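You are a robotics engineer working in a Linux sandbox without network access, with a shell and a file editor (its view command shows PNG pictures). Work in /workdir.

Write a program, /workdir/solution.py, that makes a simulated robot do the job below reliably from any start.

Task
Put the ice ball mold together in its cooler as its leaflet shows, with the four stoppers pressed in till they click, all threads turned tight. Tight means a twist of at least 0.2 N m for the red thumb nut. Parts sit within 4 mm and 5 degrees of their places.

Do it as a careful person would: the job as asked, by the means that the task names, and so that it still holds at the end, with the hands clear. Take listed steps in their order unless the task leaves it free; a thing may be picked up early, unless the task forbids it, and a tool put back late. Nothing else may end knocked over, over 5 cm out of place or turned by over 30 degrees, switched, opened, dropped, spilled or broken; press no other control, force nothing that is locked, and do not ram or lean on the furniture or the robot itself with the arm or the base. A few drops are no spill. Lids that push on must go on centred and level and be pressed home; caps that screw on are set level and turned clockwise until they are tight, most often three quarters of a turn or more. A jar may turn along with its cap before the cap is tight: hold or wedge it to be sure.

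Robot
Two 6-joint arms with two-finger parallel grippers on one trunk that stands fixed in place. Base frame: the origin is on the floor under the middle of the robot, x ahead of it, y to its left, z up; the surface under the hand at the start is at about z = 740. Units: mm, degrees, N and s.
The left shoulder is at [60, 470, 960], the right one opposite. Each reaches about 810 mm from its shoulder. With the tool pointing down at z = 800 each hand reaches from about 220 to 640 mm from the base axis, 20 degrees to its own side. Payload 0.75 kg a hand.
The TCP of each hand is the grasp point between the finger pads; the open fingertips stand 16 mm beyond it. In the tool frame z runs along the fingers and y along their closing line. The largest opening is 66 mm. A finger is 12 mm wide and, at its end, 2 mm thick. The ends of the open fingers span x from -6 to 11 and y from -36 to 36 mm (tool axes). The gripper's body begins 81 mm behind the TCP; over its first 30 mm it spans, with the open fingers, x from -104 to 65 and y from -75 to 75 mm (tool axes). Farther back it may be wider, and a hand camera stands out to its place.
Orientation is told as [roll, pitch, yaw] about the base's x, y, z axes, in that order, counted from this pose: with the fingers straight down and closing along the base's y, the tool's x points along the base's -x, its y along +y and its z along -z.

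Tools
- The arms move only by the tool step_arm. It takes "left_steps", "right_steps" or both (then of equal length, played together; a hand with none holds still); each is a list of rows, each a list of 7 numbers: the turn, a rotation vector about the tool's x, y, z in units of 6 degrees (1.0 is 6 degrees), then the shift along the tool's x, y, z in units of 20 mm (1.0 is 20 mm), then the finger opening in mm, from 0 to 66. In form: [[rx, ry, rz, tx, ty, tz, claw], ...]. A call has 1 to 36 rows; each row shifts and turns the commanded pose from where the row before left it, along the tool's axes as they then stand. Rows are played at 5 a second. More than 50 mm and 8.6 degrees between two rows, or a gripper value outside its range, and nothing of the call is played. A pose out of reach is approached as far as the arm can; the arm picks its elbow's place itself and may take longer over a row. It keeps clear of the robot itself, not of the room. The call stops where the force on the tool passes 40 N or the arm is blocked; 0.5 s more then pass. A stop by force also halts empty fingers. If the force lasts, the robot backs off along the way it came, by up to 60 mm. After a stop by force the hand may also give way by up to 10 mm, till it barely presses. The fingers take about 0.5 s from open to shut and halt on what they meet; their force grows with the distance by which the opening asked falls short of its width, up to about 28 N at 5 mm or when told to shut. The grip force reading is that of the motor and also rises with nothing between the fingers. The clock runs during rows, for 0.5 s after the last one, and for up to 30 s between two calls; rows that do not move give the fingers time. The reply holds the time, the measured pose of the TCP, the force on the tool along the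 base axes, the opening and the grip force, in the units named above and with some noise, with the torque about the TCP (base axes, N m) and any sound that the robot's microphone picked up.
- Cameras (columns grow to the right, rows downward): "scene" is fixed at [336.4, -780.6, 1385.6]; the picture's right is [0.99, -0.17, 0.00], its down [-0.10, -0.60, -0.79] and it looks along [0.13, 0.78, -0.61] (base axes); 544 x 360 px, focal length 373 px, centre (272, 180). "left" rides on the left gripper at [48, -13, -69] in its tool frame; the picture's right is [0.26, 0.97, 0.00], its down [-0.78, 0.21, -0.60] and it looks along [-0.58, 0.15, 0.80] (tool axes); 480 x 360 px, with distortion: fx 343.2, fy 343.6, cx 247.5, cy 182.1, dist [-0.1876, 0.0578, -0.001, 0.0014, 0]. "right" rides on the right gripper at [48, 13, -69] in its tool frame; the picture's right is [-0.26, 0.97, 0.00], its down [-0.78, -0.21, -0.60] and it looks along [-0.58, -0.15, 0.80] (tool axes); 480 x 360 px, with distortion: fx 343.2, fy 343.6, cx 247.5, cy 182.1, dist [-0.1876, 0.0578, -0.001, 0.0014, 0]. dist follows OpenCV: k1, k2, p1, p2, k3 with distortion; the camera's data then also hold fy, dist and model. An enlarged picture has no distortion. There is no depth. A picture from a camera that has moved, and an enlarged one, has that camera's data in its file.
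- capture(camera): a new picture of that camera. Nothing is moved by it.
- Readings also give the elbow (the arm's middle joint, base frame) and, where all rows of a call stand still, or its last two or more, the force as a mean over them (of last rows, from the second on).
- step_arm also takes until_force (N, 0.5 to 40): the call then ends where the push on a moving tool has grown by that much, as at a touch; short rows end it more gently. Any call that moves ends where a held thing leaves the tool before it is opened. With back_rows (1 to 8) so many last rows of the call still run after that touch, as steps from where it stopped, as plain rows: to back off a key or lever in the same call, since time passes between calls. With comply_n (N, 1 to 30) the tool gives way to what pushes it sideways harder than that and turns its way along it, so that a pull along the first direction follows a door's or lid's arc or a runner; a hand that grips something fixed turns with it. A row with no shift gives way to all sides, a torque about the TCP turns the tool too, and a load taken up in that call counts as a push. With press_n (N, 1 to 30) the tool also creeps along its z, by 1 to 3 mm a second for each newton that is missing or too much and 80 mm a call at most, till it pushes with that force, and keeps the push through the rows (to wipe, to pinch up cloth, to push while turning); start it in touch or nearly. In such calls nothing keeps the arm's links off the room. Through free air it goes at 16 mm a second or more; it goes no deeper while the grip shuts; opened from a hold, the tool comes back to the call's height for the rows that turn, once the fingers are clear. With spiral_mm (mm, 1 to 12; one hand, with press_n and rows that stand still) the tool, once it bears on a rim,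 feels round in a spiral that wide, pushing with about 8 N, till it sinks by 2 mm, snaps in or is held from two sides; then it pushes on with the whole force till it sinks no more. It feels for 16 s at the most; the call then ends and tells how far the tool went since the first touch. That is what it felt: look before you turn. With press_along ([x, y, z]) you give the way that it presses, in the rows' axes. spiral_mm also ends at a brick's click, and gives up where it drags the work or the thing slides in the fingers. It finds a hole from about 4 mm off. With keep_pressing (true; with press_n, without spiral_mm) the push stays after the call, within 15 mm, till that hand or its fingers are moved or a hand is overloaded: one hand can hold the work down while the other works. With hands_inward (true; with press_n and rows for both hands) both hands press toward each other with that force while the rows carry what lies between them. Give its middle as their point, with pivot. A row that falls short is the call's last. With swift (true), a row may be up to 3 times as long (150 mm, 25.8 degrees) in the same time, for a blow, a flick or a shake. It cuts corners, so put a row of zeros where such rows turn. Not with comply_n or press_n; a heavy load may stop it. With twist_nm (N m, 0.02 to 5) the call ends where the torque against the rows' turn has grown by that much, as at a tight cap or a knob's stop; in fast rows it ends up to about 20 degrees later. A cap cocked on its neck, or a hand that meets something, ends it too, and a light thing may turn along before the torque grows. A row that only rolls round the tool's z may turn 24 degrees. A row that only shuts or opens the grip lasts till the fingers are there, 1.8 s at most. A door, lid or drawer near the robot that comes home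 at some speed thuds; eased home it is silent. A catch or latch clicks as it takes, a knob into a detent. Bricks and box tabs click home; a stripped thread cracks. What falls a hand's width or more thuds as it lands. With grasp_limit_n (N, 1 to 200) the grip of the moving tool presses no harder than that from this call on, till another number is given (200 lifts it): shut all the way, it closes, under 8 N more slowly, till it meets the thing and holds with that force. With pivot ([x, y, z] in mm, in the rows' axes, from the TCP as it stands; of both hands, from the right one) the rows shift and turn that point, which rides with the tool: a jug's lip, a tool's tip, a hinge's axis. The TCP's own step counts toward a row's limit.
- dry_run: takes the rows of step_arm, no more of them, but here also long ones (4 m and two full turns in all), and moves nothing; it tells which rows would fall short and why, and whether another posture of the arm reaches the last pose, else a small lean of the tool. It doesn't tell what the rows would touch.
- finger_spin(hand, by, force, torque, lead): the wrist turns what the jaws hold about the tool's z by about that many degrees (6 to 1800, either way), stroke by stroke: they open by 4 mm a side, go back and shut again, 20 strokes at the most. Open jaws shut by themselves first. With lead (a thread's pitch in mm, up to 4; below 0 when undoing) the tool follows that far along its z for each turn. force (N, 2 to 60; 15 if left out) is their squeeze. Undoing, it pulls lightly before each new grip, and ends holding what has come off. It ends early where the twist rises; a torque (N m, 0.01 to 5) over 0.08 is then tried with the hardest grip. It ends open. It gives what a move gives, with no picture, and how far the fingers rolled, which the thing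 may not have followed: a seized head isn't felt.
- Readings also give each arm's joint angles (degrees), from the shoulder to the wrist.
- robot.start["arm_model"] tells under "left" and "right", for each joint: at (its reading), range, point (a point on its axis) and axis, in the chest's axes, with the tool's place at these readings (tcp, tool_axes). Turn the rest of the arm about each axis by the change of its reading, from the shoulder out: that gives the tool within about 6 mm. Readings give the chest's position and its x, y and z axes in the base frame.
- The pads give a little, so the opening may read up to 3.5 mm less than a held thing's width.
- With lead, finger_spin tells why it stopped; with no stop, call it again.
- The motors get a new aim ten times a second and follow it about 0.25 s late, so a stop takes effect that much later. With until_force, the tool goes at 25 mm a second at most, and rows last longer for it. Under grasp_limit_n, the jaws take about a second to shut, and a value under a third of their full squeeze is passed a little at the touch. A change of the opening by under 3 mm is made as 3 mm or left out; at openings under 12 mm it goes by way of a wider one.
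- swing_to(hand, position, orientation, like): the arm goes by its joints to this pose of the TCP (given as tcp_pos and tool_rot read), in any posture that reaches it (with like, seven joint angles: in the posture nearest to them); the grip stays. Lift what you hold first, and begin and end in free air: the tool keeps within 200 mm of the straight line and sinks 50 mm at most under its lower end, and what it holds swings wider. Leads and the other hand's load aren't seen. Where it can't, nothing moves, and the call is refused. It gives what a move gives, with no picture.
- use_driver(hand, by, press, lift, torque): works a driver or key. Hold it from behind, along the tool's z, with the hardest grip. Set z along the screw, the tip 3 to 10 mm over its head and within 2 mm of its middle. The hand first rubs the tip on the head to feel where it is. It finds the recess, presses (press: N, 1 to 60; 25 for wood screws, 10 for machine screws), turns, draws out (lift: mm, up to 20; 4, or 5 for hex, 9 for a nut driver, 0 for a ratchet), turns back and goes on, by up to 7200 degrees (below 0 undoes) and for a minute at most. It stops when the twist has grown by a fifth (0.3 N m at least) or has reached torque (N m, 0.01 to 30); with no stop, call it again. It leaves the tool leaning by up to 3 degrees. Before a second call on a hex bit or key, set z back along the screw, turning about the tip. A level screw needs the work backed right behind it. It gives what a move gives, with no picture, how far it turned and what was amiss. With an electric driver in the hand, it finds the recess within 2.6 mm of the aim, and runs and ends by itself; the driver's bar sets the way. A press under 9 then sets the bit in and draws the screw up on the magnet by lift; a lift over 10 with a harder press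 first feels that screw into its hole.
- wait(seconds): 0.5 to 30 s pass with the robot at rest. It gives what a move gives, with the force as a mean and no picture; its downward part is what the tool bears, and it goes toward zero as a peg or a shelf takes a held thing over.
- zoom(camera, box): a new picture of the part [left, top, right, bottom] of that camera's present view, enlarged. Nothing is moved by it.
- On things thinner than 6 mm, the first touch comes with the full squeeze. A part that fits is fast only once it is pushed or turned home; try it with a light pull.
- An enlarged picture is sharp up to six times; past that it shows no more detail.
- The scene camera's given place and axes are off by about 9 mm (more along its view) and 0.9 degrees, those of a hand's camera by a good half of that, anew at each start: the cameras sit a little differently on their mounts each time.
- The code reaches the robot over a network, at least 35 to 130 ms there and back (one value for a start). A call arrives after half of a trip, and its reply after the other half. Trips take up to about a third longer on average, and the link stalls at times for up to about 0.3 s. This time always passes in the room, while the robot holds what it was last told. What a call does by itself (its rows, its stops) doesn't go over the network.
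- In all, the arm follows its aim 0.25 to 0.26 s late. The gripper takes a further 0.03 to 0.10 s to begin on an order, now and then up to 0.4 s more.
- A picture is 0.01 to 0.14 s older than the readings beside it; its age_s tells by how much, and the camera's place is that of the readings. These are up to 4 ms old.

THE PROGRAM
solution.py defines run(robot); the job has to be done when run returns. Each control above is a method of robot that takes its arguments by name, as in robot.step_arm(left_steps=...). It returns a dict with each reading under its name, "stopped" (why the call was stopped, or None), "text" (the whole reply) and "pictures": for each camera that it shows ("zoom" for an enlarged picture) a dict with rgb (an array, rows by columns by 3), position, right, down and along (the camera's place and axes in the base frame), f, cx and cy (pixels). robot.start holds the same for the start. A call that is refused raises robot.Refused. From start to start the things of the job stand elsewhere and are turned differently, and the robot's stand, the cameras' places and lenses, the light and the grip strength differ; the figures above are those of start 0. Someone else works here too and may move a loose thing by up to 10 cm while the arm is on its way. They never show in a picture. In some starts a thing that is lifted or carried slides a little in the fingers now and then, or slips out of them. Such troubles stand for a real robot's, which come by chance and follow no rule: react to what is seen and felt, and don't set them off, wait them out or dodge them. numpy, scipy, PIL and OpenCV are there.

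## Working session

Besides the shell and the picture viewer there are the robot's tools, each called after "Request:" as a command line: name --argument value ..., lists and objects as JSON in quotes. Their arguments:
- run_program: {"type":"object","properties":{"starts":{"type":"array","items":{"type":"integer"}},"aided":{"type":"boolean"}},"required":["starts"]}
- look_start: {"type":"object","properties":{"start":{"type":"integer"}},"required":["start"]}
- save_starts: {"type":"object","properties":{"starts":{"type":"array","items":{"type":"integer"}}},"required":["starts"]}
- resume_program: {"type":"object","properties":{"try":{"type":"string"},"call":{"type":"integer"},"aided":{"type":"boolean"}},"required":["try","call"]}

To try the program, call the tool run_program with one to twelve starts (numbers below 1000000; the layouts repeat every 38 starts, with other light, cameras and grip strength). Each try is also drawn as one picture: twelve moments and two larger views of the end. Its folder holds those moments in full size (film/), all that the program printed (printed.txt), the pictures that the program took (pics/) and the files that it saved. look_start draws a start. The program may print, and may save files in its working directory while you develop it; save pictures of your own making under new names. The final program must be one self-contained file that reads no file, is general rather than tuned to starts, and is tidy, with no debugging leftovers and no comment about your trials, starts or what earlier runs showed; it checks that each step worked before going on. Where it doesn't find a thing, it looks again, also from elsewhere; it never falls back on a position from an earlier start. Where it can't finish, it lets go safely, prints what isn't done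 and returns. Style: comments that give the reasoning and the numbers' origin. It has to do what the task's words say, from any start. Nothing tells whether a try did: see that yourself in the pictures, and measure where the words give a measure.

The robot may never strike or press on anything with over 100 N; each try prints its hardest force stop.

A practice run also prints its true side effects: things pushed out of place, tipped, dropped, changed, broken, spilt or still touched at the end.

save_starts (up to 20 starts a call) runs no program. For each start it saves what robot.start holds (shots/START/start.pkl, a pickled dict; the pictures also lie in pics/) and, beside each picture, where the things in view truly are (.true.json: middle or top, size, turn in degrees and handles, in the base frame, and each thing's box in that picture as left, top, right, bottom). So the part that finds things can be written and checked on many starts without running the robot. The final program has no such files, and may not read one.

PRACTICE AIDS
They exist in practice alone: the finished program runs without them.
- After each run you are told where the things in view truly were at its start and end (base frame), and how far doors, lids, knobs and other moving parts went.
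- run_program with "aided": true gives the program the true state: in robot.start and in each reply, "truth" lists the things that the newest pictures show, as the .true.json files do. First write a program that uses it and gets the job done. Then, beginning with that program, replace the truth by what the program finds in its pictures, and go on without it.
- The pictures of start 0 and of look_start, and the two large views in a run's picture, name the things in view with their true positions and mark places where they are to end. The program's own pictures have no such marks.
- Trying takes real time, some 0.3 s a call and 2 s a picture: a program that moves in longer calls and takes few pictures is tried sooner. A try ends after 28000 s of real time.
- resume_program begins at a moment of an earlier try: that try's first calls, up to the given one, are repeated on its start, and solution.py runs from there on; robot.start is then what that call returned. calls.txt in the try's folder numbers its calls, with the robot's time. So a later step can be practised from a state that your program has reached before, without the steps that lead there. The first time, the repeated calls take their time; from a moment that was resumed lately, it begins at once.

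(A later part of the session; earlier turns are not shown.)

```bash
cd /workdir/dev; cat src/60_arm.py; cat dry.py; cat xc.py
```

```text
# ----------------------------------------------------------------------------
# Moving. Poses are true ones; the world's model turns them into joint readings.
# ----------------------------------------------------------------------------

# The soft joints sag by so many degrees for each N m of weight, and friction holds them until
# the aim leads by a dead band that grows with the weight.
SAG = np.array([0, 0.16, 0.12, 0.3, 0.3, 0])
DEAD_BAND = np.array([0.22, 0.2, 0.15, 0.1, 0.12, 0.2])
DEAD_BAND_PER_NM = 0.08

# From the shoulder to the wrist, with the elbow still bent by about 20 degrees.
LONGEST_REACH = 597.0


class Setback(Exception):
    """A step went wrong in a way that a new look and another attempt may mend."""


class DeadEnd(Setback):
    """A setback that another attempt won't mend."""


def read_joints(reply, hand):
    """Joint angles finer than their 0.1 degree readings, by weighing in the TCP's reading."""
    s = -SIDE[hand]
    q = np.delete(reply[hand + "_joint angles"], 2) * (s, 1, 1, s, 1, s)
    turn = Rotation.from_euler("xyz", reply[hand + "_tool_rot"], degrees=True).as_rotvec() / RAD
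    T, J = forward(hand, q)
    miss = difference(pose(reply[hand + "_tcp_pos"], turn) @ FINGERS_DOWN, T)
    weighted = J.T / np.repeat([0.1, 0.05], 3) ** 2
    return q + np.linalg.solve(weighted @ J + np.eye(6) / 0.03 ** 2, weighted @ miss)


def between(A, B, stride):
    """Poses on the straight way from A (left out) to B, at most `stride` mm or 6 degrees apart."""
    step = difference(B, A)
    count = int(max(norm(step[:3]) / stride, norm(step[3:]) / 6)) + 1
    return [nudged(A, step * (k + 1) / count) for k in range(count)]


class Arm:
    """One arm with its gripper and camera."""

    def __init__(self, robot, world, hand):
        self.robot, self.world, self.hand = robot, world, hand
        self.lens = {key: robot.start["pictures"][hand][key] for key in ("f", "cx", "cy", "dist")}
        self.opening, self.bias, self.heard = WIDE_OPEN, np.zeros(6), []
        self.other = self.load = self.load_grip = None
        self._read(robot.start)
        self._guess_aim()

    @property
    def pose(self):
        return self.world.tool(self.hand)

    @property
    def joints(self):
        return self.world.joints[self.hand]

    @property
    def gap(self):
        return self.world.gap[self.hand]

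    @property
    def twist(self):
        """The N m that act against a clockwise turn of the hand."""
        return -forward(self.hand, self.joints)[0][:3, 2] @ self.reply[self.hand + "_ft_torque"]

    # -- talking to the robot

    def _read(self, reply):
        self.reply = reply
        if reply.get("heard"):
            self.heard.append(reply["heard"])
        for hand in SIDE:
            self.world.note(hand, read_joints(reply, hand))
            self.world.gap[hand] = reply[hand + "_finger_gap"]

    def _aim_for(self, q, motion=0.0, push=0.0):
        """The pose to command so that the joints, moving that way, come to rest at q while the
        fingertips push down with so many newtons."""
        T, J = forward(self.hand, q)
        pushing = 1e-3 * push * (carried(FINGERTIP * T[:3, 2]) @ J)[2] / RAD
        torques = weight_torques(q, T, J) + pushing
        friction = (DEAD_BAND + DEAD_BAND_PER_NM * abs(torques)) * np.tanh((motion - SAG * pushing) / 0.1)
        return forward(self.hand, q - SAG * torques + friction + self.bias)[0]

    def _guess_aim(self):
        """Rows count from the commanded pose, which isn't told after the robot has changed it."""
        self.aim, self.aim_known = self._aim_for(self.joints), False

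    def _fix_aim(self):
        """Only swing_to sets the commanded pose outright. For use in free air."""
        self.bias[:] = 0
        aim = self._aim_for(self.joints)
        turn = Rotation.from_matrix((aim @ inv(FINGERS_DOWN))[:3, :3]).as_euler("xyz", degrees=True)
        try:
            self._read(self.robot.swing_to(hand=self.hand, position=aim[:3, 3].tolist(),
                                           orientation=turn.tolist(),
                                           like=list(self.reply[self.hand + "_joint angles"])))
            self.aim, self.aim_known = aim, not self.reply["stopped"]
        except self.robot.Refused:
            pass

    def play(self, path, rest=0, push=0.0, **options):
        """Moves through a list of joint readings, then holds still for `rest` rows."""
        rows = []
        for k, (before, q) in enumerate(zip([self.joints] + path, path)):
            aim = self._aim_for(q, q - before, push * (k + 1) / len(path))
            step = difference(aim, self.aim)
            for T in [aim] if norm(step[:3]) < 48 and norm(step[3:]) < 8.4 else between(self.aim, aim, 40):
                row = inv(self.aim) @ T
                rows.append(np.r_[rotvec_of(row) / 6, row[:3, 3] / 20, self.opening].tolist())
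                self.aim = T
        self._send(rows + [[0, 0, 0, 0, 0, 0, self.opening]] * rest, **options)

    def _send(self, rows, **options):
        for first in range(0, len(rows), 36):
            self._read(self.robot.step_arm(**{self.hand + "_steps": rows[first:first + 36]}, **options))
            if self.reply["stopped"]:
                self._guess_aim()
                raise Setback(f"the {self.hand} arm stopped: {self.reply['stopped']}")

    def roll(self, angle):
        """Turns the last joint alone, by the 24 degrees to the row that it may."""
        count = int(np.ceil(abs(angle) / 24))
        self.aim = self.aim @ rot_z(angle)
        self._send([[0, 0, angle / count / 6, 0, 0, 0, self.opening]] * count)

    def grip(self, opening, force=200):
        self.opening = float(opening)
        self.play([], rest=3 if force == 200 else 6, grasp_limit_n=force)

    def picture(self, at=None, width=None):
        """A picture without distortion, enlarged to about `width` mm round a point if given."""
        size = np.array([480.0, 360.0])
        low, part = np.zeros(2), 1.0
        if at is not None:
            point = apply(inv(self.world.camera_model(self.hand)[0]), at)
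            ray = np.clip(point[:2] / max(point[2], 1), -1, 1)
            k1, k2 = self.lens["dist"][:2]
            pixel = (self.lens["f"] * ray * (1 + k1 * (ray @ ray) + k2 * (ray @ ray) ** 2)
                     + (self.lens["cx"], self.lens["cy"]))
            part = np.clip(self.lens["f"] * width / norm(point) / size[1], 1 / 6, 1)
            low = np.clip(pixel - part * size / 2, 0, (1 - part) * size)
        reply = self.robot.zoom(camera=self.hand, box=np.r_[low, low + part * size].round(1).tolist())
        return reply["pictures"]["zoom"]

    def look(self, at=None, width=None):
        glance = Glance(self.world, self.hand, self.picture(at, width))
        glance.track_all()
        return glance

    # -- what the arm can do

    def stretch(self, T):
        """The distance from the shoulder to the wrist at a tool pose."""
        return norm(wrist_of(self.hand, T) - self.world.errors[self.hand][0, :3])

    def strain(self, T):
        """A cost that is small well inside the joints' ranges, and infinite outside."""
        stretch = self.stretch(T)
        if stretch > LONGEST_REACH:
            return np.inf
        q = inverse(self.hand, T) - self.world.errors[self.hand][1]
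        # With the wrist nearly straight, its two roll joints would whirl.
        if (q < JOINT_LOW + 5).any() or (q > JOINT_HIGH - 5).any() or q[4] < 15 or abs(q[3]) > 85:
            return np.inf
        return (max(stretch - 560, 0) ** 2 / 25 ** 2 + (q[3] / 45) ** 2
                + max(35 - q[4], 0) ** 2 / 12 ** 2 + max(abs(q[5]) - 150, 0) ** 2 / 15 ** 2)

    def pulled_in(self, T):
        """The pose, drawn level toward the shoulder as far as it takes to reach it."""
        inward = pose(-3 * unit(wrist_of(self.hand, T) * (1, 1, 0)))
        for _ in range(100):
            if self.stretch(T) <= LONGEST_REACH:
                break
            T = inward @ T
        return T

    def skin(self, T, gaps, loaded):
        """Points on the hand, and on its load, at a tool pose and with any of some gaps."""
        skins = [finger_skin(round(max(gaps)), side, round(min(gaps))) for side in (1, -1)] + list(HAND_BODY)
        if loaded and self.load:
            skins.append(apply(self.load.pose, self.load.shape.point[::7]))
        return apply(T, np.vstack(skins))

    def room(self, T):
        """The clearance of the hand and its load at a tool pose, up to 20 mm."""
        points = self.skin(T, [self.gap] if self.load else [self.gap, self.opening], True)
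        return min(self.world.room(points, (self.load,)), self.world.room_from_hand(points, self.other.hand))

    # -- going places

    def glide(self, T, stride=8.0, rest=1, push=0.0):
        """Goes straight to a pose, `stride` mm to the row."""
        self.play([self.world.joints_for(self.hand, U) for U in between(self.pose, T, stride)], rest, push)

    def learn(self, T):
        """Takes what is missing to this pose for lasting: all of a large miss, less of a small one."""
        miss = self.world.joints_for(self.hand, T) - self.joints
        self.bias = np.clip(self.bias + 0.8 * miss - 0.45 * np.clip(miss, -0.3, 0.3), -4, 4)

    def settle(self, T, within=0.6, point=(0, 0, FINGERTIP), tries=8):
        """Corrects until a point of the tool is that near its place sideways.

        Each move scatters by about half a millimetre, so the last tenths take a few tries.
        """
        bias = self.bias
        for k in range(tries + 1):
            miss = apply(self.pose, point) - apply(T, point)
            miss = max(norm(miss[:2]), abs(miss[2]) / 2.5, norm(difference(self.pose, T)[3:]))
            if miss < within * (1 + k / tries):
                return
            if k < tries:
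                self.learn(T)
                self.glide(T, rest=0)
        # Something is in the way, and what was learnt against it would make the arm jump later.
        self.bias = bias
        say('   unsettled', miss)
        if miss > 3 + within:
            raise Setback(f"the {self.hand} hand doesn't get to its place")

    def _way(self, start, goal, height):
        """Joint readings that lead up to a height, across by the joints, and down to the goal."""
        up, down = ([self.world.joints_for(self.hand, self.pulled_in(U))
                     for U in [T] + between(T, raised(T, max(height - T[2, 3], 0)), 18)]
                    for T in (start, goal))
        swing = down[-1] - up[-1]
        speeds = np.abs([forward(self.hand, q)[1] @ swing for q in (up[-1], down[-1])]).max(axis=0)
        count = int(max(norm(speeds[:3]) / 26, norm(speeds[3:]) / 7)) + 1
        return up[1:] + [up[-1] + swing * k / count for k in range(1, count)] + down[::-1]

    def travel(self, goal):
        """Goes to a pose by the lowest way that is clear, so that nothing could fall far."""
        start = self.pose
        ends = [(T[:3, 3], self.room(T)) for T in (start, goal)]
        best = (-np.inf, None)
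        for rise in (0, 15, 30, 50, 75, 100, 130, 165, 200, 250):
            path = self._way(start, goal, min(start[2, 3], goal[2, 3]) + rise)
            spare = np.inf
            for q in path:
                T = self.world.tool_model(self.hand, q)[0]
                needed = min([14] + [room - 1 + 0.1 * norm(T[:2, 3] - end[:2]) for end, room in ends])
                spare = min(spare, self.room(T) - needed)
                if spare < best[0]:
                    break
            best = max(best, (spare, path), key=lambda one: one[0])
            if spare >= 0:
                break
        if best[0] < -9:
            raise Setback(f"the {self.hand} arm finds no clear way")
        if not self.aim_known and ends[0][1] > 12:
            self._fix_aim()
        self.play(best[1], rest=2)
        if not self.aim_known and ends[1][1] > 12:
            self._fix_aim()

    def park(self):
        """Waits out of the other arm's way, high over its own end of the table."""
        T = tool_pose((330, 480 * SIDE[self.hand], TABLE + 280), 0)
        if norm(self.pose[:3, 3] - T[:3, 3]) > 60:
            self.travel(T)

    def give_way(self, point):
        if norm((self.pose[:3, 3] - point)[:2]) < 400:
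            self.park()

    def viewpoints(self, target, distance, slant=20, roll=None):
        """Poses, best first, that show a point above the fingers, `slant` degrees from overhead."""
        roll = self.joints[5] if roll is None else roll
        ahead = self.world.mount(self.hand) @ rot_x(14)
        options = []
        for lean, turn in product(range(-30, 51, 10), range(-160, 161, 20)):
            T = tool_pose((0, 0, 0), bearing(self.hand, target), lean, turn)
            T[:3, 3] = target - apply(T @ ahead, UP * distance)
            cost = (self.strain(T) + ((180 - lean_of(T @ ahead) - slant) / 12) ** 2
                    + ((turn - roll) / 60) ** 2)
            options.append((cost, T))
        for cost, T in sorted(options, key=lambda one: one[0]):
            if cost < np.inf and self.room(T) > 18:
                yield T

    def view(self, target, distance, slant=20, roll=None):
        """Brings the camera to bear on a point; tells whether it could."""
        T = next(self.viewpoints(np.asarray(target, float), distance, slant, roll), None)
        if T is not None:
            self.travel(T)
        return T is not None


# dry.py LAYOUTS [seed=] [v=1] [mess=1]: the whole job with perfect arms and eyes, to try the planner
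import sys,glob,json; import lib; from lib import *
opt=dict(a.split('=') for a in sys.argv if '=' in a); A=[int(a) for a in sys.argv[1:] if '=' not in a] or range(38)
class R:
    Refused=KeyError
    def __init__(s,n): s.start=pickle.load(open(f'/workdir/shots/{n}/start.pkl','rb'))
notes=[]
def play(s,path,rest=0,push=0,**o):
    for q in path:
        s.world.joints[s.hand]=q; T=s.pose
        if (q<JOINT_LOW).any() or (q>JOINT_HIGH).any() or q[4]<8: notes.append('%s:JOINT%s'%(STEP,q.round()))
        if s.stretch(T)>601: notes.append('%s:FAR'%STEP)
        if s.load: 
            r=s.world.room(s.skin(T,[s.gap],False),(s.load,))
            if r<-.5: notes.append('%s:touch%.0f'%(STEP,r))
    if s.opening>0: s.world.gap[s.hand]=s.opening
Arm.play=play; Arm.roll=lambda s,a:None; Arm._fix_aim=lambda s:None; Arm.twist=.4
def grip(s,o,f=200): s.opening=float(o); s.world.gap[s.hand]=o or WIDTH
Arm.grip=grip
def look(s,at=None,width=None):
    for t in s.world.things: t.seen=True
Arm.look=look
_take=Handler.take
def take(s,plan):
    global WIDTH; WIDTH=plan.grip.width-plan.grip.give*.8; costs.append('%s%s%.0f'%(plan.thing.kind.name.split()[-1][:3],'^' if plan.goal[2,3]<775 and plan.thing.kind is not PAN else '',plan.cost)+('R' if plan.arm.hand=='right' and plan.thing.kind not in LARGE_PARTS[1:] else '')); _take(s,plan)
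Handler.take=take
def height_of(s,arm,seat):
    seat.thing.pose=raised(seat.thing.pose,-seat.miss(seat.thing)[1]*.7); return seat.miss(seat.thing)[1]
Fastener.height_of=height_of
def find(s,kinds,near):
    for t in s.world.things: t.misses=0
Survey.find=find
_say=lib.say
def say(*a):
    if a[0]=='SETBACK': notes.append('%s:%s'%(STEP,a[1]))
    if 'cooler at' in a[0]: costs.append('@%d,%d(%+d)'%(*a[1][:2],a[1][0]-85-a[-1]))
    if a[0] in('plan','SETBACK'): _say(*a)
lib.say=say
def build(n,rng):
    job=Job(R(n)); w=job.world; T={}
    for f in glob.glob(f'/workdir/shots/{n}/pics/*.true.json'):
        for t in json.load(open(f))['things']: T[(t['name'],tuple(t['centre']))]=t
    K={'mold cooler':COOLER,'water pan':PAN,'mold carrier':CARRIER,'blue mold cup':CUP,'white mold dome':DOME,'clamp plate':PLATE,'cooler hood':HOOD,'orange stopper':STOPPER,'red thumb nut':NUT}
    for (nm,c),t in T.items():
        if nm in K:
            k=K[nm]; th=next(x for x in w.all(k) if x.pose is None); tilt=t['tilt']
            w.put(th,pose(c)@rot_z(t['yaw'] if tilt<45 else rng.uniform(0,360))@rot_y(tilt)@pose(-k.shape.middle),np.ones(6)*.5)
            if tilt==0 and k is not STOPPER: th.pose[2,3]=t['foot_top_z'][0]
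    P=np.array([t.pose[:3,3] for t in w.all(CUP,DOME)]); best=(-1,)
    G=np.array([(x,y,0) for x in(-80,0) for y in(-100.5,-33.5,33.5,100.5)])
    for p,g,yaw in product(P,G,np.arange(-6,6.1,.5)):
        B=pose((*p[:2],740))@rot_z(yaw)@pose(-g); d=norm(apply(B,G)[:,None,:2]-P[:,:2],axis=2); sc=np.exp(-d[:4,:4].min(0)/3).sum()+np.exp(-d[4:,4:].min(0)/3).sum()+.01*np.exp(-d.min(0)/30).sum(); best=max(best,(sc,B),key=lambda a:a[0])
    B=best[1]; w.put(w.all(SMALL_BOARD)[0],B@rot_z(90),np.zeros(6))
    for s,at in zip(w.all(SOCKET),SOCKETS_AT): w.put(s,B@pose((*at,8)),np.zeros(6))
    w.front=min((243,293,343),key=lambda e:abs(e+205-B[0,3])); yo=min(range(-100,151,50),key=lambda y:abs(289+y-B[1,3]))
    w.put(w.all(LARGE_BOARD)[0],pose((w.front+212,yo-268,740))@rot_z(90),np.zeros(6))
    for th,at in zip(w.all(NUT),((80,-62,8),(80,-105,8))):
        if th.pose is None: w.put(th,B@pose(at),np.ones(6)*.5)
    for th in w.all(STOPPER):
        if th.pose is None: w.put(th,B@pose((80,-15,10)),np.ones(6)*.5)
    o=np.vstack([apply(t.pose,t.shape.point) for t in w.known() if t.kind not in SMALL_PARTS]); (_,w.right_end,_),(w.rear,w.left_end,_)=o.min(0)-15,o.max(0)+15
    if opt.get('mess'):
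        for th in rng.choice(w.all(*PARTS[1:]),int(opt['mess']),replace=False):
            for k in range(60):
                a=rng.uniform(0,6.3); p=th.pose[:3,3]+rng.uniform(30,100)*np.array([np.cos(a),np.sin(a),0]); p[2]=w.ground(p); tilt,h=th.kind.rests[0]
                U=pose(p+UP*h)@rot_z(rng.uniform(0,360) if tilt else heading(th.pose[:,0])+rng.uniform(-30,30))@rot_y(tilt); pts=apply(U,th.shape.point[::5])
                if pts[:,0].min()>w.front+5 and w.room(pts+UP*4,[th])>3 and all(w.ground(q)==p[2] for q in pts[::20]) and not any(w.covers(x,p) for x in w.all(*PARTS) if x is not th): th.pose=U; costs.append('[%s %d,%d]'%(th,*p[:2])); break
    job.seats=leaflet(w.all(COOLER)[0]); return job
def forward_to(job,k):
    w=job.world; way=job.planner.way_between(w.all(*BOARDS))[1]; c=w.all(COOLER)[0]; c.pose=job.workplace=nearest_twin(COOLER,way[-1],rot_z(90))
    for s in job.seats[1:k]:
        t=next(t for t in w.all(s.kind) if not t.seated); t.pose=s.pose(); job.book(s,t)
    for a in job.arms: a.world.joints[a.hand]=inverse(a.hand,tool_pose((330, 480 * SIDE[a.hand], TABLE + 280), 0))
if __name__=='__main__':
  for n in A:
    costs=[]; notes.clear(); job=build(n,np.random.default_rng(n+100*int(opt.get('seed',0)))); t0=time.time(); slow=0; STEP=0
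    for a in job.arms: a.world.joints[a.hand]=inverse(a.hand,tool_pose((330, 480 * SIDE[a.hand], TABLE + 280), 0))
    try:
        if opt.get('st'): forward_to(job,14)
        for STEP,(name,action,subject) in enumerate(job.steps()):
          if not opt.get('st') or 'setting a stopper' in name: t1=time.time(); job.attempt(action,subject,3); slow=max(slow,time.time()-t1)
    except Setback as e: notes.append('FAILED')
    print(n,' '.join(c for c in costs if c[-1] not in '012' or c[-2].isdigit() or '^' in c),'|',' '.join(dict.fromkeys(notes))[:400],'| %.0f %.0fs'%(slow,time.time()-t0),flush=True)
class Stop(Exception): pass
def checkpoint(job,k,name=''):
    os.makedirs('ck',exist_ok=True); pickle.dump((job,k),open('ck/%04d.pkl'%REC.n,'wb')); say('== checkpoint',REC.n,k,name)
def revive(f):
    job,k=pickle.load(open(f,'rb'))
    for a in job.arms: a.robot=REC
    if job.seats:
        new=leaflet(job.seats[0].thing)
        for a,b in zip(new,job.seats): a.thing=b.thing
        job.seats=new
    job.team()
    return job,k
def run(robot):
    global REC
    REC=Rec(robot); k=0; t0=time.time()
    if robot.start['t']>1:
        f=open('/workdir/dev/resume.txt').read().strip(); job,k=revive(f); REC.n=int(f[-8:-4])
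    else: job=Job(REC)
    try:
        for i,(name,action,subject) in enumerate(job.steps()):
            if i>=k:
                checkpoint(job,i,name)
                if i>=LAST: raise Stop()
                job.attempt(action,subject); after(job,i)
        print('DONE')
        for a in job.arms: a.park()
    except (Stop,Setback) as e: print(repr(e),name)
    except Exception: say(traceback.format_exc()); print('CRASH',name)
    say('cpu',time.process_time(),'real',time.time()-t0); dump(job.world)
def after(job,i): pass
LAST=99
```

```bash
cd /workdir/dev; cat src/35_kinds.py src/50_world.py
```

```text
# ----------------------------------------------------------------------------
# The kit. Sizes were measured in the cameras' pictures. A part's origin is the
# middle of its underside, and its x axis runs along its tab or through its rods.
# ----------------------------------------------------------------------------

TABLE, BOARD, TRUNK_FRONT = 740.0, 8.0, 130.0
MOLD_AT, ROD_AT = (34.0, 34.0), (61.0, 0.0)


class Kind:
    """A sort of thing. It looks the same after a turn by `period`, which is 0 if it is round.

    `rests` are the ways to lay it down, best first: its tilt and its origin's height.
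    """

    def __init__(self, name, colour, period, *sweeps, rests=((0, 0),)):
        self.name, self.colour, self.period, self.rests = name, colour, period, rests
        self.shape = Shape(*sweeps)
        self.body = sweeps[0]
        radii, heights = self.body.profile.T
        self.radius = radii.max()
        self.levels = heights[radii == self.radius]

    def __repr__(self):
        return self.name


def block(radius, bottom, top, longer=None, at=(0, 0)):
    return Sweep([(0, bottom), (radius, bottom), (radius, top), (0, top)], longer, at)


def bore(radius, top, at):
    return Sweep([(radius + 1, top), (radius, top), (radius, 0), (radius + 1, 0)], None, at, True)


COOLER = Kind("cooler", "teal", 90,
              Sweep([(0, 0), (85, 0), (85, 48), (75.3, 48), (75.3, 56), (72.3, 56), (72.3, 10),
                     (0, 10)], 0))
PAN = Kind("water pan", "white", 180,
           Sweep([(0, 0), (67.7, 0), (70, 1), (71, 3.3), (71, 30), (69, 30), (69, 3), (0, 3)], 0),
           block(5.6, 3, 28.4, 14))
CARRIER = Kind("carrier", "grey", 180,
               block(71, 0, 6, 0), bore(18.6, 6, MOLD_AT),
               Sweep([(0, 6), (7, 6), (7, 39), (6, 40), (0, 40)]),
               Sweep([(0, 6), (3, 6), (3, 81), (2, 82), (0, 82)], at=ROD_AT))
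CUP = Kind("cup", "blue", 0,
           Sweep([(0, 0), (18, 0), (18, 5), (28, 5), (28, 29), (24.4, 29), (23.6, 36), (21.4, 36),
                  (20, 28), (15, 21), (8, 16), (0, 14.5)]),
           rests=((0, 0), (90, 28)))
DOME = Kind("dome", "white", 0,
            Sweep([(0, 0), (28, 0), (28, 18.3), (26, 23), (23.4, 28), (18.8, 31), (8, 31), (8, 44),
                   (7, 45), (5, 45), (4.1, 44), (4.1, 30)]),
            rests=((0, 0), (90, 28)))
PLATE = Kind("clamp plate", "black", 180,
             block(50, 0, 5.4, 20), bore(9.2, 5.4, MOLD_AT), bore(4, 5.4, ROD_AT),
             block(5.7, 5.4, 25, 11.3))
NUT = Kind("thumb nut", "red", 0,
           Sweep([(3.3, 0), (7.3, 0), (7.3, 5.7), (13, 5.7), (13, 15.3), (3.3, 15.3), (3.3, 0.1)]),
           rests=((0, 0), (90, 13)))
STOPPER = Kind("stopper", "orange", 0,
               Sweep([(0, 0), (3.1, 0), (3.9, 0.8), (3.9, 9), (6.5, 9), (8, 10.5), (8, 21.5),
                      (6.5, 23), (0, 23)]),
               rests=((90, 8), (0, 0)))
HOOD = Kind("hood", "teal", 90,
            Sweep([(0, 86), (76, 86), (76, 0), (85, 0), (85, 95.2), (0, 95.2)], 0),
            Sweep([(0, 95.2), (8.6, 95.2), (8.6, 104), (15.7, 106), (15.7, 118), (13.7, 120),
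                   (0, 120)]))
SMALL_BOARD = Kind("small board", "wood", 180, block(120, 0, BOARD, 15))
LARGE_BOARD = Kind("large board", "wood", 180, block(160, 0, BOARD, 20))
SOCKET = Kind("socket", "wood", 0, Sweep([(0, 0), (9, 0), (9, 10), (4.5, 10), (4.5, 2), (0, 2)]))
BOARDS = (SMALL_BOARD, LARGE_BOARD)
LARGE_PARTS, MOLD_HALVES, SMALL_PARTS = (COOLER, HOOD, PAN, CARRIER, PLATE), (CUP, DOME), (NUT, STOPPER)
PARTS = LARGE_PARTS + MOLD_HALVES + SMALL_PARTS
KIT = {COOLER: 1, PAN: 1, CARRIER: 1, PLATE: 1, HOOD: 1, CUP: 4, DOME: 4, NUT: 2, STOPPER: 4,
       SMALL_BOARD: 1, LARGE_BOARD: 1, SOCKET: 4}


# ----------------------------------------------------------------------------
# The gripper, in tool axes. The fingers are wedges whose tips toe in a little.
# ----------------------------------------------------------------------------

FINGERTIP, WIDE_OPEN = 16.0, 66.0
PADS = np.array([3.0, 0.0, 11.0])


def finger_point(gap, side, back, across, out):
    """`back` mm behind the tip; `across` runs from 0 to 1 along x, `out` from pad to back."""
    x = (1 - across) * (-1.1 - 0.355 * back) + across * (8.8 + 0.2 * back)
    y = gap / 2 + (1 - out) * 0.1 * back + out * (2 + 0.435 * back)
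    return np.array([x, side * y, FINGERTIP - back])


def box_skin(*spans):
    """Points about 12 mm apart on a box."""
    grid = np.array(list(product(*(np.linspace(a, b, int((b - a) / 12) + 2) for a, b in spans))))
    return grid[((grid == grid.min(0)) | (grid == grid.max(0))).any(axis=1)]


@lru_cache(maxsize=None)
def finger_skin(gap, side, narrowest=None):
    """Points on a finger, or on the space that it sweeps in closing to the narrowest gap.

    They lie closer together than a rod is thick.
    """
    points = []
    for back in (0, 3, 6, *range(10, 81, 5)):
        corners = [finger_point(gap if out or narrowest is None else narrowest, side, back, across, out)
                   for across, out in ((0, 0), (1, 0), (1, 1), (0, 1))]
        for a, b in zip(corners, np.roll(corners, -1, axis=0)):
            points += list(np.linspace(a, b, int(norm(b - a) / min(2.5 + back / 8, 5.5)) + 1, endpoint=False))
    return np.array(points)


# The fingers' rail, a bracket behind it, the hand's camera and the wrist, each 5 mm oversize.
HAND_BODY = (box_skin((-33, 41), (-80, 80), (-106, -76)), box_skin((-117, -20), (-27, 27), (-150, -90)),
             box_skin((25, 70), (-35, 35), (-105, -55)), box_skin((-35, 35), (-40, 40), (-230, -106)))


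class FingerEdges:
    """The edges that outline both fingertips in the hand's own camera; used like a Shape."""

    middle = UP * FINGERTIP

    def __init__(self, gap):
        ends = [((2, 0, 0), (26, 0, 0), (-1, 0, 0)), ((2, 1, 1), (26, 1, 1), (1, 1, 0)),
                ((0, 0.15, 0), (0, 0.85, 0), (0, -1, 0))]
        rows = []
        for side, (a, b, out) in product((1, -1), ends):
            a, b = finger_point(gap, side, *a), finger_point(gap, side, *b)
            rows += [np.r_[point, unit(b - a), np.multiply(out, (1, side, 1))]
                     for point in np.linspace(a, b, int(norm(b - a)))]
        self.point, self.direction, self.outward = np.split(np.array(rows), 3, axis=1)
        self.length = np.ones(len(rows))

    def facing(self, eye):
        return np.arange(len(self.point)), self.length > 0

    def hides(self, points, eye):
        return np.zeros(len(points), bool)


# ----------------------------------------------------------------------------
# What is where. The hands lie several degrees off their readings, while the
# parts fit to under a millimetre. So one Kalman filter estimates the arms'
# errors together with the poses of all things, and every picture feeds it.
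# ----------------------------------------------------------------------------

# An arm's errors, as standard deviations in mm and degrees. Holding both stands' x and the
# left one's y at their given values pins the frame down.
ARM_ERRORS = np.array([[0, 7, 5, 0.5, 0.5, 1.5],          # the stand's pose
                       [0, 1, 1, 3, 2, 2.5],              # the joints' zeros
                       [0, 0.06, 0.06, 0.5, 0.5, 0],      # bending for each N m of weight
                       [6, 3, 8, 0.7, 0.7, 0.5],          # the camera on its mount
                       [0.3, 0.3, 0.3, 0.08, 0.08, 0.08]])  # the rest, which changes with posture
MOUNT, REST = 3, 4

# How a part may shift between the pads, and the cooler under a touch.
SLIDE = np.array([1.5, 0.3, 1.5, 1.5, 4.0, 1.0])
NUDGE = np.array([0.7, 0.7, 0.0, 0.0, 0.0, 0.4])


def nominal_mount(hand):
    s = SIDE[hand]
    along = unit(np.array([-0.5765, 0.153 * s, 0.8026]))
    down = unit(np.cross(along, (0.2563 * s, 0.9666, 0)))
    return frame(np.cross(down, along), down, along, (48.4, -12.3 * s, -70.0))


class Thing:
    """One part. `pose` is None until it is found, and in the tool's axes while it is held."""

    def __init__(self, kind, slot):
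        self.kind, self.shape, self.slot = kind, kind.shape, slot
        self.pose = self.holder = None
        self.seated = self.covered = self.seen = False
        self.may_have_tipped = kind in SMALL_PARTS
        self.misses = 0

    def __repr__(self):
        return self.kind.name

    @property
    def lost(self):
        return self.pose is None or (self.misses >= 3 and not self.seated)


class World:
    """The estimates and their joint covariance. Methods that return a pose and a matrix give
    with the latter the pose's step for a change of the estimates."""

    def __init__(self):
        self.joints, self.gap = {}, {}
        self.forget()

    def forget(self):
        self.errors = {hand: np.zeros_like(ARM_ERRORS) for hand in SIDE}
        self.slots = dict(zip(SIDE, np.arange(2 * ARM_ERRORS.size).reshape(2, -1, 6)))
        kinds = [kind for kind, count in KIT.items() for _ in range(count)]
        self.things = [Thing(kind, 2 * ARM_ERRORS.size + 6 * k + np.arange(6))
                       for k, kind in enumerate(kinds)]
        self.cov = np.diag(np.r_[ARM_ERRORS.ravel(), ARM_ERRORS.ravel(), np.zeros(6 * len(kinds))] ** 2)
        self.cov[1, 1] = 0
        self.front = self.rear = self.left_end = self.right_end = None

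    def save(self):
        return ({hand: errors.copy() for hand, errors in self.errors.items()}, self.cov.copy(),
                dict(self.joints), [dict(vars(thing)) for thing in self.things])

    def restore(self, saved):
        errors, cov, joints, things = saved
        self.errors = {hand: errors[hand].copy() for hand in SIDE}
        self.cov, self.joints = cov.copy(), dict(joints)
        for thing, fields in zip(self.things, things):
            vars(thing).update(fields)

    def all(self, *kinds):
        return [thing for thing in self.things if thing.kind in kinds]

    def known(self):
        return [thing for thing in self.things if thing.pose is not None]

    def missing(self, kind, point):
        """The lost thing of a kind that is likeliest to turn up at a point, or None."""
        return min((thing for thing in self.all(kind) if thing.lost and not thing.holder),
                   key=lambda thing: 200 if thing.pose is None else norm(thing.pose[:3, 3] - point),
                   default=None)

    def within_reach(self, point):
        """On the table, and not so far back as the leaflet's drawings of the parts."""
        spans = WORKSPACE if self.rear is None else (
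            (self.front - 10, self.rear + 45), (self.right_end - 120, self.left_end + 120))
        return all(low < value < high for value, (low, high) in zip(point, spans))

    def stack(self):
        """The cooler and all that is seated in it."""
        return self.all(COOLER) + [thing for thing in self.things if thing.seated]

    def covers(self, thing, point):
        """Whether a point lies over a thing's footprint."""
        return thing.kind.body.radius_of(apply(inv(self.where(thing)), point)) < thing.kind.radius

    def ground(self, point):
        return TABLE + BOARD * np.any([self.covers(board, point) for board in self.all(*BOARDS)], axis=0)

    def room(self, points, apart_from):
        """How near some points come to the things and the furniture, up to 20 mm."""
        x, y, z = (points - UP * TABLE).T
        if self.rear is None:
            # Before the first look, the tallest part could be anywhere.
            nearest = min(20, z.min() - BOARD - HOOD.shape.height - 10)
        else:
            # The leaflet leans back behind the kit, and other people's things lie to its right.
            leaflet = np.maximum(self.rear + 0.4 * z - x, z - 250)
            clutter = np.maximum(y - self.right_end, z - 70)
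            nearest = min(20, z.min(), x.min() - TRUNK_FRONT, leaflet.min(), clutter.min())
        return self.room_from_things(points, apart_from, nearest)

    def room_from_things(self, points, apart_from, nearest):
        low, high = points.min(axis=0), points.max(axis=0)
        for thing in self.known():
            T = self.where(thing)
            middle = apply(T, thing.shape.middle)
            if thing not in apart_from and norm(middle - np.clip(middle, low, high)) < thing.shape.reach + nearest:
                near = points[np.square(points - middle).sum(axis=1) < (thing.shape.reach + 20) ** 2]
                nearest = thing.shape.distance(apply(inv(T), near)).min(initial=nearest)
        return nearest

    def first_hit(self, start, direction):
        """Where a ray that leads downward first meets the table or a thing."""
        lost = [thing for thing in self.things if thing.lost or thing.holder]
        for z in np.arange(min(start[2], TABLE + 170), TABLE, -2.0):
            point = start + direction * (z - start[2]) / direction[2]
            if self.room_from_things(point[None], lost, 2) < 1:
                return point
        return start + direction * (TABLE - start[2]) / direction[2]

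    def room_from_hand(self, points, hand):
        """The same for a hand, less the 30 mm at which the robot begins to steer clear by itself."""
        local = apply(inv(self.tool(hand)), points[::3])
        if norm(local, axis=1).min() > 280:
            return 20
        return min(norm(local - np.clip(local, skin.min(axis=0), skin.max(axis=0)), axis=1).min()
                   for skin in (finger_skin(WIDE_OPEN, 1), finger_skin(WIDE_OPEN, -1), *HAND_BODY)) - 30

    # -- the model

    def tool_model(self, hand, q):
        stand, zeros, bending, _, rest = self.errors[hand]
        torques = weight_torques(q, *forward(hand, q))
        T, J = forward(hand, q + zeros + bending * torques)
        T = nudged(nudged(pose(SHOULDER[hand]), stand) @ pose(-SHOULDER[hand]) @ T, rest)
        D = np.zeros((6, len(self.cov)))
        D[:, self.slots[hand].ravel()] = np.hstack(
            [carried(T[:3, 3] - SHOULDER[hand]), J, J * torques, np.zeros((6, 6)), np.eye(6)])
        return T, D

    def tool(self, hand):
        return self.tool_model(hand, self.joints[hand])[0]

    def joints_for(self, hand, T):
        """The joint readings at which the tool truly has this pose."""
        stand, zeros, bending, _, rest = self.errors[hand]
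        T = pose(SHOULDER[hand]) @ inv(nudged(pose(SHOULDER[hand]), stand)) @ nudged(T, -rest)
        q = inverse(hand, T) - zeros
        return q - bending * weight_torques(q, *forward(hand, q))

    def mount(self, hand):
        return nudged(nominal_mount(hand), self.errors[hand][MOUNT])

    def _riding(self, hand, local, slot):
        T, D = self.tool_model(hand, self.joints[hand])
        D = carried(T[:3, :3] @ local[:3, 3]) @ D
        D[:, slot] = turned(T)
        return T @ local, D

    def camera_model(self, hand):
        return self._riding(hand, self.mount(hand), self.slots[hand][MOUNT])

    def thing_model(self, thing):
        if thing.holder:
            return self._riding(thing.holder, thing.pose, thing.slot)
        return thing.pose, np.eye(6, len(self.cov), thing.slot[0])

    def where(self, thing):
        return self.thing_model(thing)[0] if thing.holder else thing.pose

    def middle(self, thing):
        return apply(self.where(thing), thing.shape.middle)

    # -- what makes the estimates less sure

    def note(self, hand, q):
        """Takes new joint readings. The unexplained rest fades over some 15 degrees of travel."""
        travel = np.abs(q - self.joints.get(hand, q)).max()
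        self.joints[hand] = q
        kept, slot = np.exp(-travel / 15 - 0.03 * (travel > 0.1)), self.slots[hand][REST]
        self.errors[hand][REST] *= kept
        self.cov[slot] *= kept
        self.cov[:, slot] *= kept
        self.cov[slot, slot] += (1 - kept ** 2) * ARM_ERRORS[REST] ** 2

    def put(self, thing, T, doubt, holder=None):
        """Forgets what was known of a thing's pose for this one, with these standard deviations."""
        thing.pose, thing.holder, thing.misses = T, holder, 0
        self.cov[thing.slot] = self.cov[:, thing.slot] = 0
        self.shake([thing], doubt)

    def shake(self, things, doubt):
        """Allows that these things have moved as one, about the first of them or the pads."""
        centre = PADS if things[0].holder else things[0].pose[:3, 3]
        G = np.zeros((len(self.cov), 6))
        for thing in things:
            G[thing.slot] = carried(thing.pose[:3, 3] - centre) * doubt
        self.cov += G @ G.T

    def jostle(self, scale=1.0):
        """Allows for a touch: the cooler slides on the table, the carrier in the cooler, and
        each part a little in its seat."""
        stack = self.stack()
        self.shake(stack, scale * NUDGE)
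        if stack[2:]:
            self.shake(stack[2:], NUDGE)
        for thing in stack[3:]:
            self.shake([thing], 0.3 * NUDGE)

    # -- what makes them surer

    def absorb(self, sighting, D, spread):
        self._update(sighting.step, sighting.information, D, spread)

    def assume(self, thing, T, doubt, on=None):
        """Takes a pose that a thing must have, on the table or on another, as if it were measured."""
        D, H = self.thing_model(thing)[1], np.diag(1 / np.square(doubt))
        if on:
            D = D - carried(T[:3, 3] - on.pose[:3, 3]) @ self.thing_model(on)[1]
        spread = D @ self.cov @ D.T + 1e-6 * np.eye(6)
        step = np.linalg.solve(np.linalg.inv(spread) + H, H @ difference(T, thing.pose))
        self._update(step, H, D, spread)

    def _update(self, step, H, D, spread):
        """The Kalman update, in a form that allows for directions that a picture can't tell."""
        shared = self.cov @ D.T
        change = shared @ np.linalg.solve(spread, step)
        self.cov -= shared @ np.linalg.solve(np.eye(6) + H @ spread, H) @ shared.T
        self.cov = (self.cov + self.cov.T) / 2
        for hand, slots in self.slots.items():
            self.errors[hand] += change[slots]
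        for thing in self.known():
            thing.pose = nudged(thing.pose, change[thing.slot])

    def find_fingers(self, hand, pictures):
        """Ties a camera to its open fingertips, which alone stay sharp in the mean of some pictures.

        The camera is least sure along its own view, so the fit starts from several distances.
        """
        view = View(dict(pictures[0], rgb=np.mean([picture["rgb"] for picture in pictures], axis=0)))
        fingers, mount = FingerEdges(self.gap[hand]), self.mount(hand)
        D = np.zeros((6, len(self.cov)))
        D[:, self.slots[hand][MOUNT]] = -turned(inv(mount)) @ carried(-mount[:3, 3])
        spread = D @ self.cov @ D.T + np.diag([0.05, 0.05, 0.1, 0.15, 0.2, 0.1]) ** 2
        best = max((Sighting(view, fingers, "black", raised(inv(mount), farther), spread, first_reach=16)
                    for farther in range(-28, 29, 4)), key=lambda sighting: sighting.support)
        best.step = difference(best.pose, inv(mount))
        self.absorb(best, D, spread)


class Glance:
    """Brings the world up to date with one picture of a hand's camera."""

    def __init__(self, world, hand, picture):
        self.world, self.hand, self.view = world, hand, View(picture)
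        self.joints = dict(world.joints)
        self.recall()
        for other in SIDE:
            T, gap = inv(self.camera) @ world.tool(other), round(world.gap[other])
            body = () if other == hand else HAND_BODY
            for skin in (finger_skin(gap, 1), finger_skin(gap, -1)) + body:
                self.view.blank(self.view.clear, apply(T, skin),
                                self.view.f * (0.012 if other == hand else 0.005))
        for thing in world.things:
            thing.seen = False

    def recall(self):
        """Sets the world's arms as they stood for this picture."""
        for hand, q in self.joints.items():
            self.world.note(hand, q)
        self.camera, self.camera_D = self.world.camera_model(self.hand)

    def sight(self, thing, within=np.inf):
        """Fits a thing near its estimate; returns what World.absorb takes."""
        world, back = self.world, inv(self.camera)
        T, D = world.thing_model(thing)
        D = turned(back) @ (D - carried(T[:3, 3] - self.camera[:3, 3]) @ self.camera_D)
        middle = apply(back @ T, thing.shape.middle)
        # An outline that is off all round, by the model or by glare, misleads about the
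        # distance and the tilt: the more so, the smaller the thing.
        off = 0.1 + 0.2 * norm(middle) / self.view.f
        floor = np.diag([off] * 3 + [1.5 * off / thing.kind.radius / RAD] * 3) ** 2
        floor[:3, :3] += np.outer(middle, middle) * (off / thing.kind.radius) ** 2
        to_origin = carried((back @ T)[:3, 3] - middle)
        spread = D @ world.cov @ D.T + to_origin @ floor @ to_origin.T
        others = []
        for other in world.known():
            U = back @ world.where(other)
            centre = apply(U, other.shape.middle)
            if (other is not thing and other.kind not in BOARDS
                    and norm(np.cross(centre, unit(middle))) < other.shape.reach + thing.shape.reach):
                others.append((other.shape, inv(U)))
        return Sighting(self.view, thing.shape, thing.kind.colour, back @ T, spread, others, within), D, spread

    def accept(self, thing, found):
        self.world.absorb(*found)
        self.camera, self.camera_D = self.world.camera_model(self.hand)
        thing.seen, thing.misses = True, 0

    def grid(self, xs, ys, z):
        """The pixels that show a level grid of points."""
        back = inv(self.camera)
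        return self.view.project(apply(back, UP * z) + xs[:, None, None] * back[:3, 0]
                                 + ys[:, None] * back[:3, 1])

    def size_of(self, kind, point):
        """The radius in pixels of such a thing at that point."""
        return self.view.f * kind.radius / norm(point - self.camera[:3, 3])

    def in_frame(self, thing):
        middle = apply(inv(self.camera), self.world.middle(thing))
        edge = self.view.size / 2 + 1.3 * self.view.f * thing.shape.reach / max(middle[2], 1)
        return middle[2] > 0 and (abs(self.view.project(middle) - self.view.size / 2) < edge).all()

    def may_show(self, thing):
        return (thing.kind in PARTS and not thing.covered and self.in_frame(thing)
                and self.size_of(thing.kind, self.world.middle(thing)) > 13)

    def track(self, thing):
        """Refines a known thing. One that is well in view but not found there earns a miss.

        Returns whether it was found, or None if the picture can't tell.
        """
        if not self.may_show(thing):
            return None
        found = self.sight(thing)
        sighting = found[0]
        if sighting.credible:
            self.accept(thing, found)
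            return True
        if sighting.ample:
            thing.misses += 3 if sighting.fill < 0.2 and sighting.support < 0.45 else 1
            return False
        return None

    def sightings(self, things):
        found = {thing: self.sight(thing)[0] for thing in things if self.may_show(thing)}
        return {thing: fit for thing, fit in found.items() if fit.share}

    def track_in_turn(self, fits):
        """The surest fits go first: they pin the camera down, so that no other takes a wrong edge."""
        sureness = {thing: fit.support - fit.surprise / 100 + 0.1 * np.log(min(fit.extent, 500))
                    for thing, fit in fits.items()}
        return [self.track(thing) for thing in sorted(fits, key=sureness.get, reverse=True)]

    def track_all(self):
        fits = self.sightings(self.world.known())
        stack = [fit for thing, fit in fits.items() if thing in self.world.stack()]
        if sum(fit.extent * (-1 if fit.credible else 1) for fit in stack) > 150 and self.follow_stack():
            fits = self.sightings(self.world.known())
        self.track_in_turn(fits)

    def follow_stack(self, shifts=((0, 0, 0),)):
        """Tells whether the cooler has slid with all in it, by about one of some (x, y, yaw)."""
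        world = self.world
        stack, before = world.stack(), world.save()

        def explained():
            return sum(fit.extent * (fit.support - 0.4) for fit in self.sightings(stack).values() if fit.credible)

        best = (1.5 * explained() + 100, before)
        base = best[0]
        for x, y, yaw in shifts:
            move = nudged(stack[0].pose, np.array([x, y, 0, 0, 0, yaw])) @ inv(stack[0].pose)
            for thing in stack:
                thing.pose = move @ thing.pose
            world.jostle(12)
            if any(self.track_in_turn(self.sightings(stack))):
                best = max(best, (explained(), world.save()), key=lambda one: one[0])
            world.restore(before)
            self.recall()
        was = stack[0].pose
        world.restore(best[1])
        self.recall()
        say('   follow', round(base), round(best[0]), difference(stack[0].pose, was))
        return best[1] is not before

    def identify(self, thing, place):
        """Tries the ways that a thing can stand at a place, and keeps the best if it is good."""
        world, kind, tries = self.world, thing.kind, []
        before = world.save()
        doubt = (30, 30, 4, 1.5, 1.5, 15) if kind.period else (30, 30, 4, 7, 7, 15)
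        turns = [np.eye(4)] + [rot_z(90)] * (kind in (PAN, CARRIER))
        if not kind.period:
            # It may lean on a board's edge.
            turns += [rot_z(yaw) @ rot_y(17) for yaw in range(0, 360, 60)]
        bulk = pose(UP * np.mean(kind.levels))
        for T in (place @ bulk @ turn @ inv(bulk) for turn in turns):
            world.put(thing, T, doubt)
            tries.append((T, self.sight(thing, within=6 + kind.radius / 8)))
        T, found = max(tries, key=lambda one: one[1][0].merit() * (1.06 if lean_of(one[0]) < 1 else 1))
        if found[0].convincing and found[0].share > 0.55:
            world.put(thing, T, doubt)
            self.accept(thing, found)
        else:
            world.restore(before)

    def search(self, *kinds):
        """Looks for lost things that stand on the table or a board, where nothing is known to be."""
        world = self.world
        for kind in (kind for kind in kinds if world.missing(kind, UP)):
            for place in likely_places(self, kind, TABLE if kind is COOLER else TABLE + BOARD):
                point = place[:3, 3]
                thing = world.missing(kind, point)
                taken = any(norm((world.middle(other) - point)[:2]) < 0.7 * (other.kind.radius + kind.radius)
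                            or (other.kind.period and world.covers(other, point))
                            for other in world.all(*PARTS) if not other.lost)
                if thing and not (taken or thing.may_have_tipped) and world.within_reach(point):
                    self.identify(thing, place)

    def strays(self, kind):
        """Points, likeliest first, where a kind's colour shows although no known thing has it."""
        world, view, back = self.world, self.view, inv(self.camera)
        layer = view.clear * view.colours[kind.colour]
        for thing in world.all(*PARTS):
            alike = len({thing.kind.colour, kind.colour} - {"white", "grey"}) == 0
            if (alike or thing.kind.colour == kind.colour) and not thing.lost:
                view.blank(layer, apply(back @ world.where(thing), thing.shape.point[::5]), 4)
        patches = cv2.morphologyEx(np.uint8(layer > 0.4), cv2.MORPH_OPEN, np.ones((3, 3)))
        count, labels, _, centres = cv2.connectedComponentsWithStats(
            cv2.morphologyEx(patches, cv2.MORPH_CLOSE, np.ones((5, 5))))
        found = []
        for amount, pixel in zip(np.bincount(labels.ravel(), layer.ravel())[1:], centres[1:]):
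            ray = self.camera[:3, :3] @ unit(np.r_[(pixel - view.centre) / view.f, 1])
            if ray[2] < -0.4:
                far = self.camera[:3, 3] + ray * (TABLE - self.camera[2, 3]) / ray[2]
                share = amount / (np.pi * self.size_of(kind, far) ** 2)
                if 0.12 < share < 5:
                    point = world.first_hit(self.camera[:3, 3], ray) + ray / ray[2] * np.ptp(kind.levels) / 2
                    if world.within_reach(point):
                        found.append((abs(np.log(share)), point))
        return [point for _, point in sorted(found, key=lambda one: one[0])]
```

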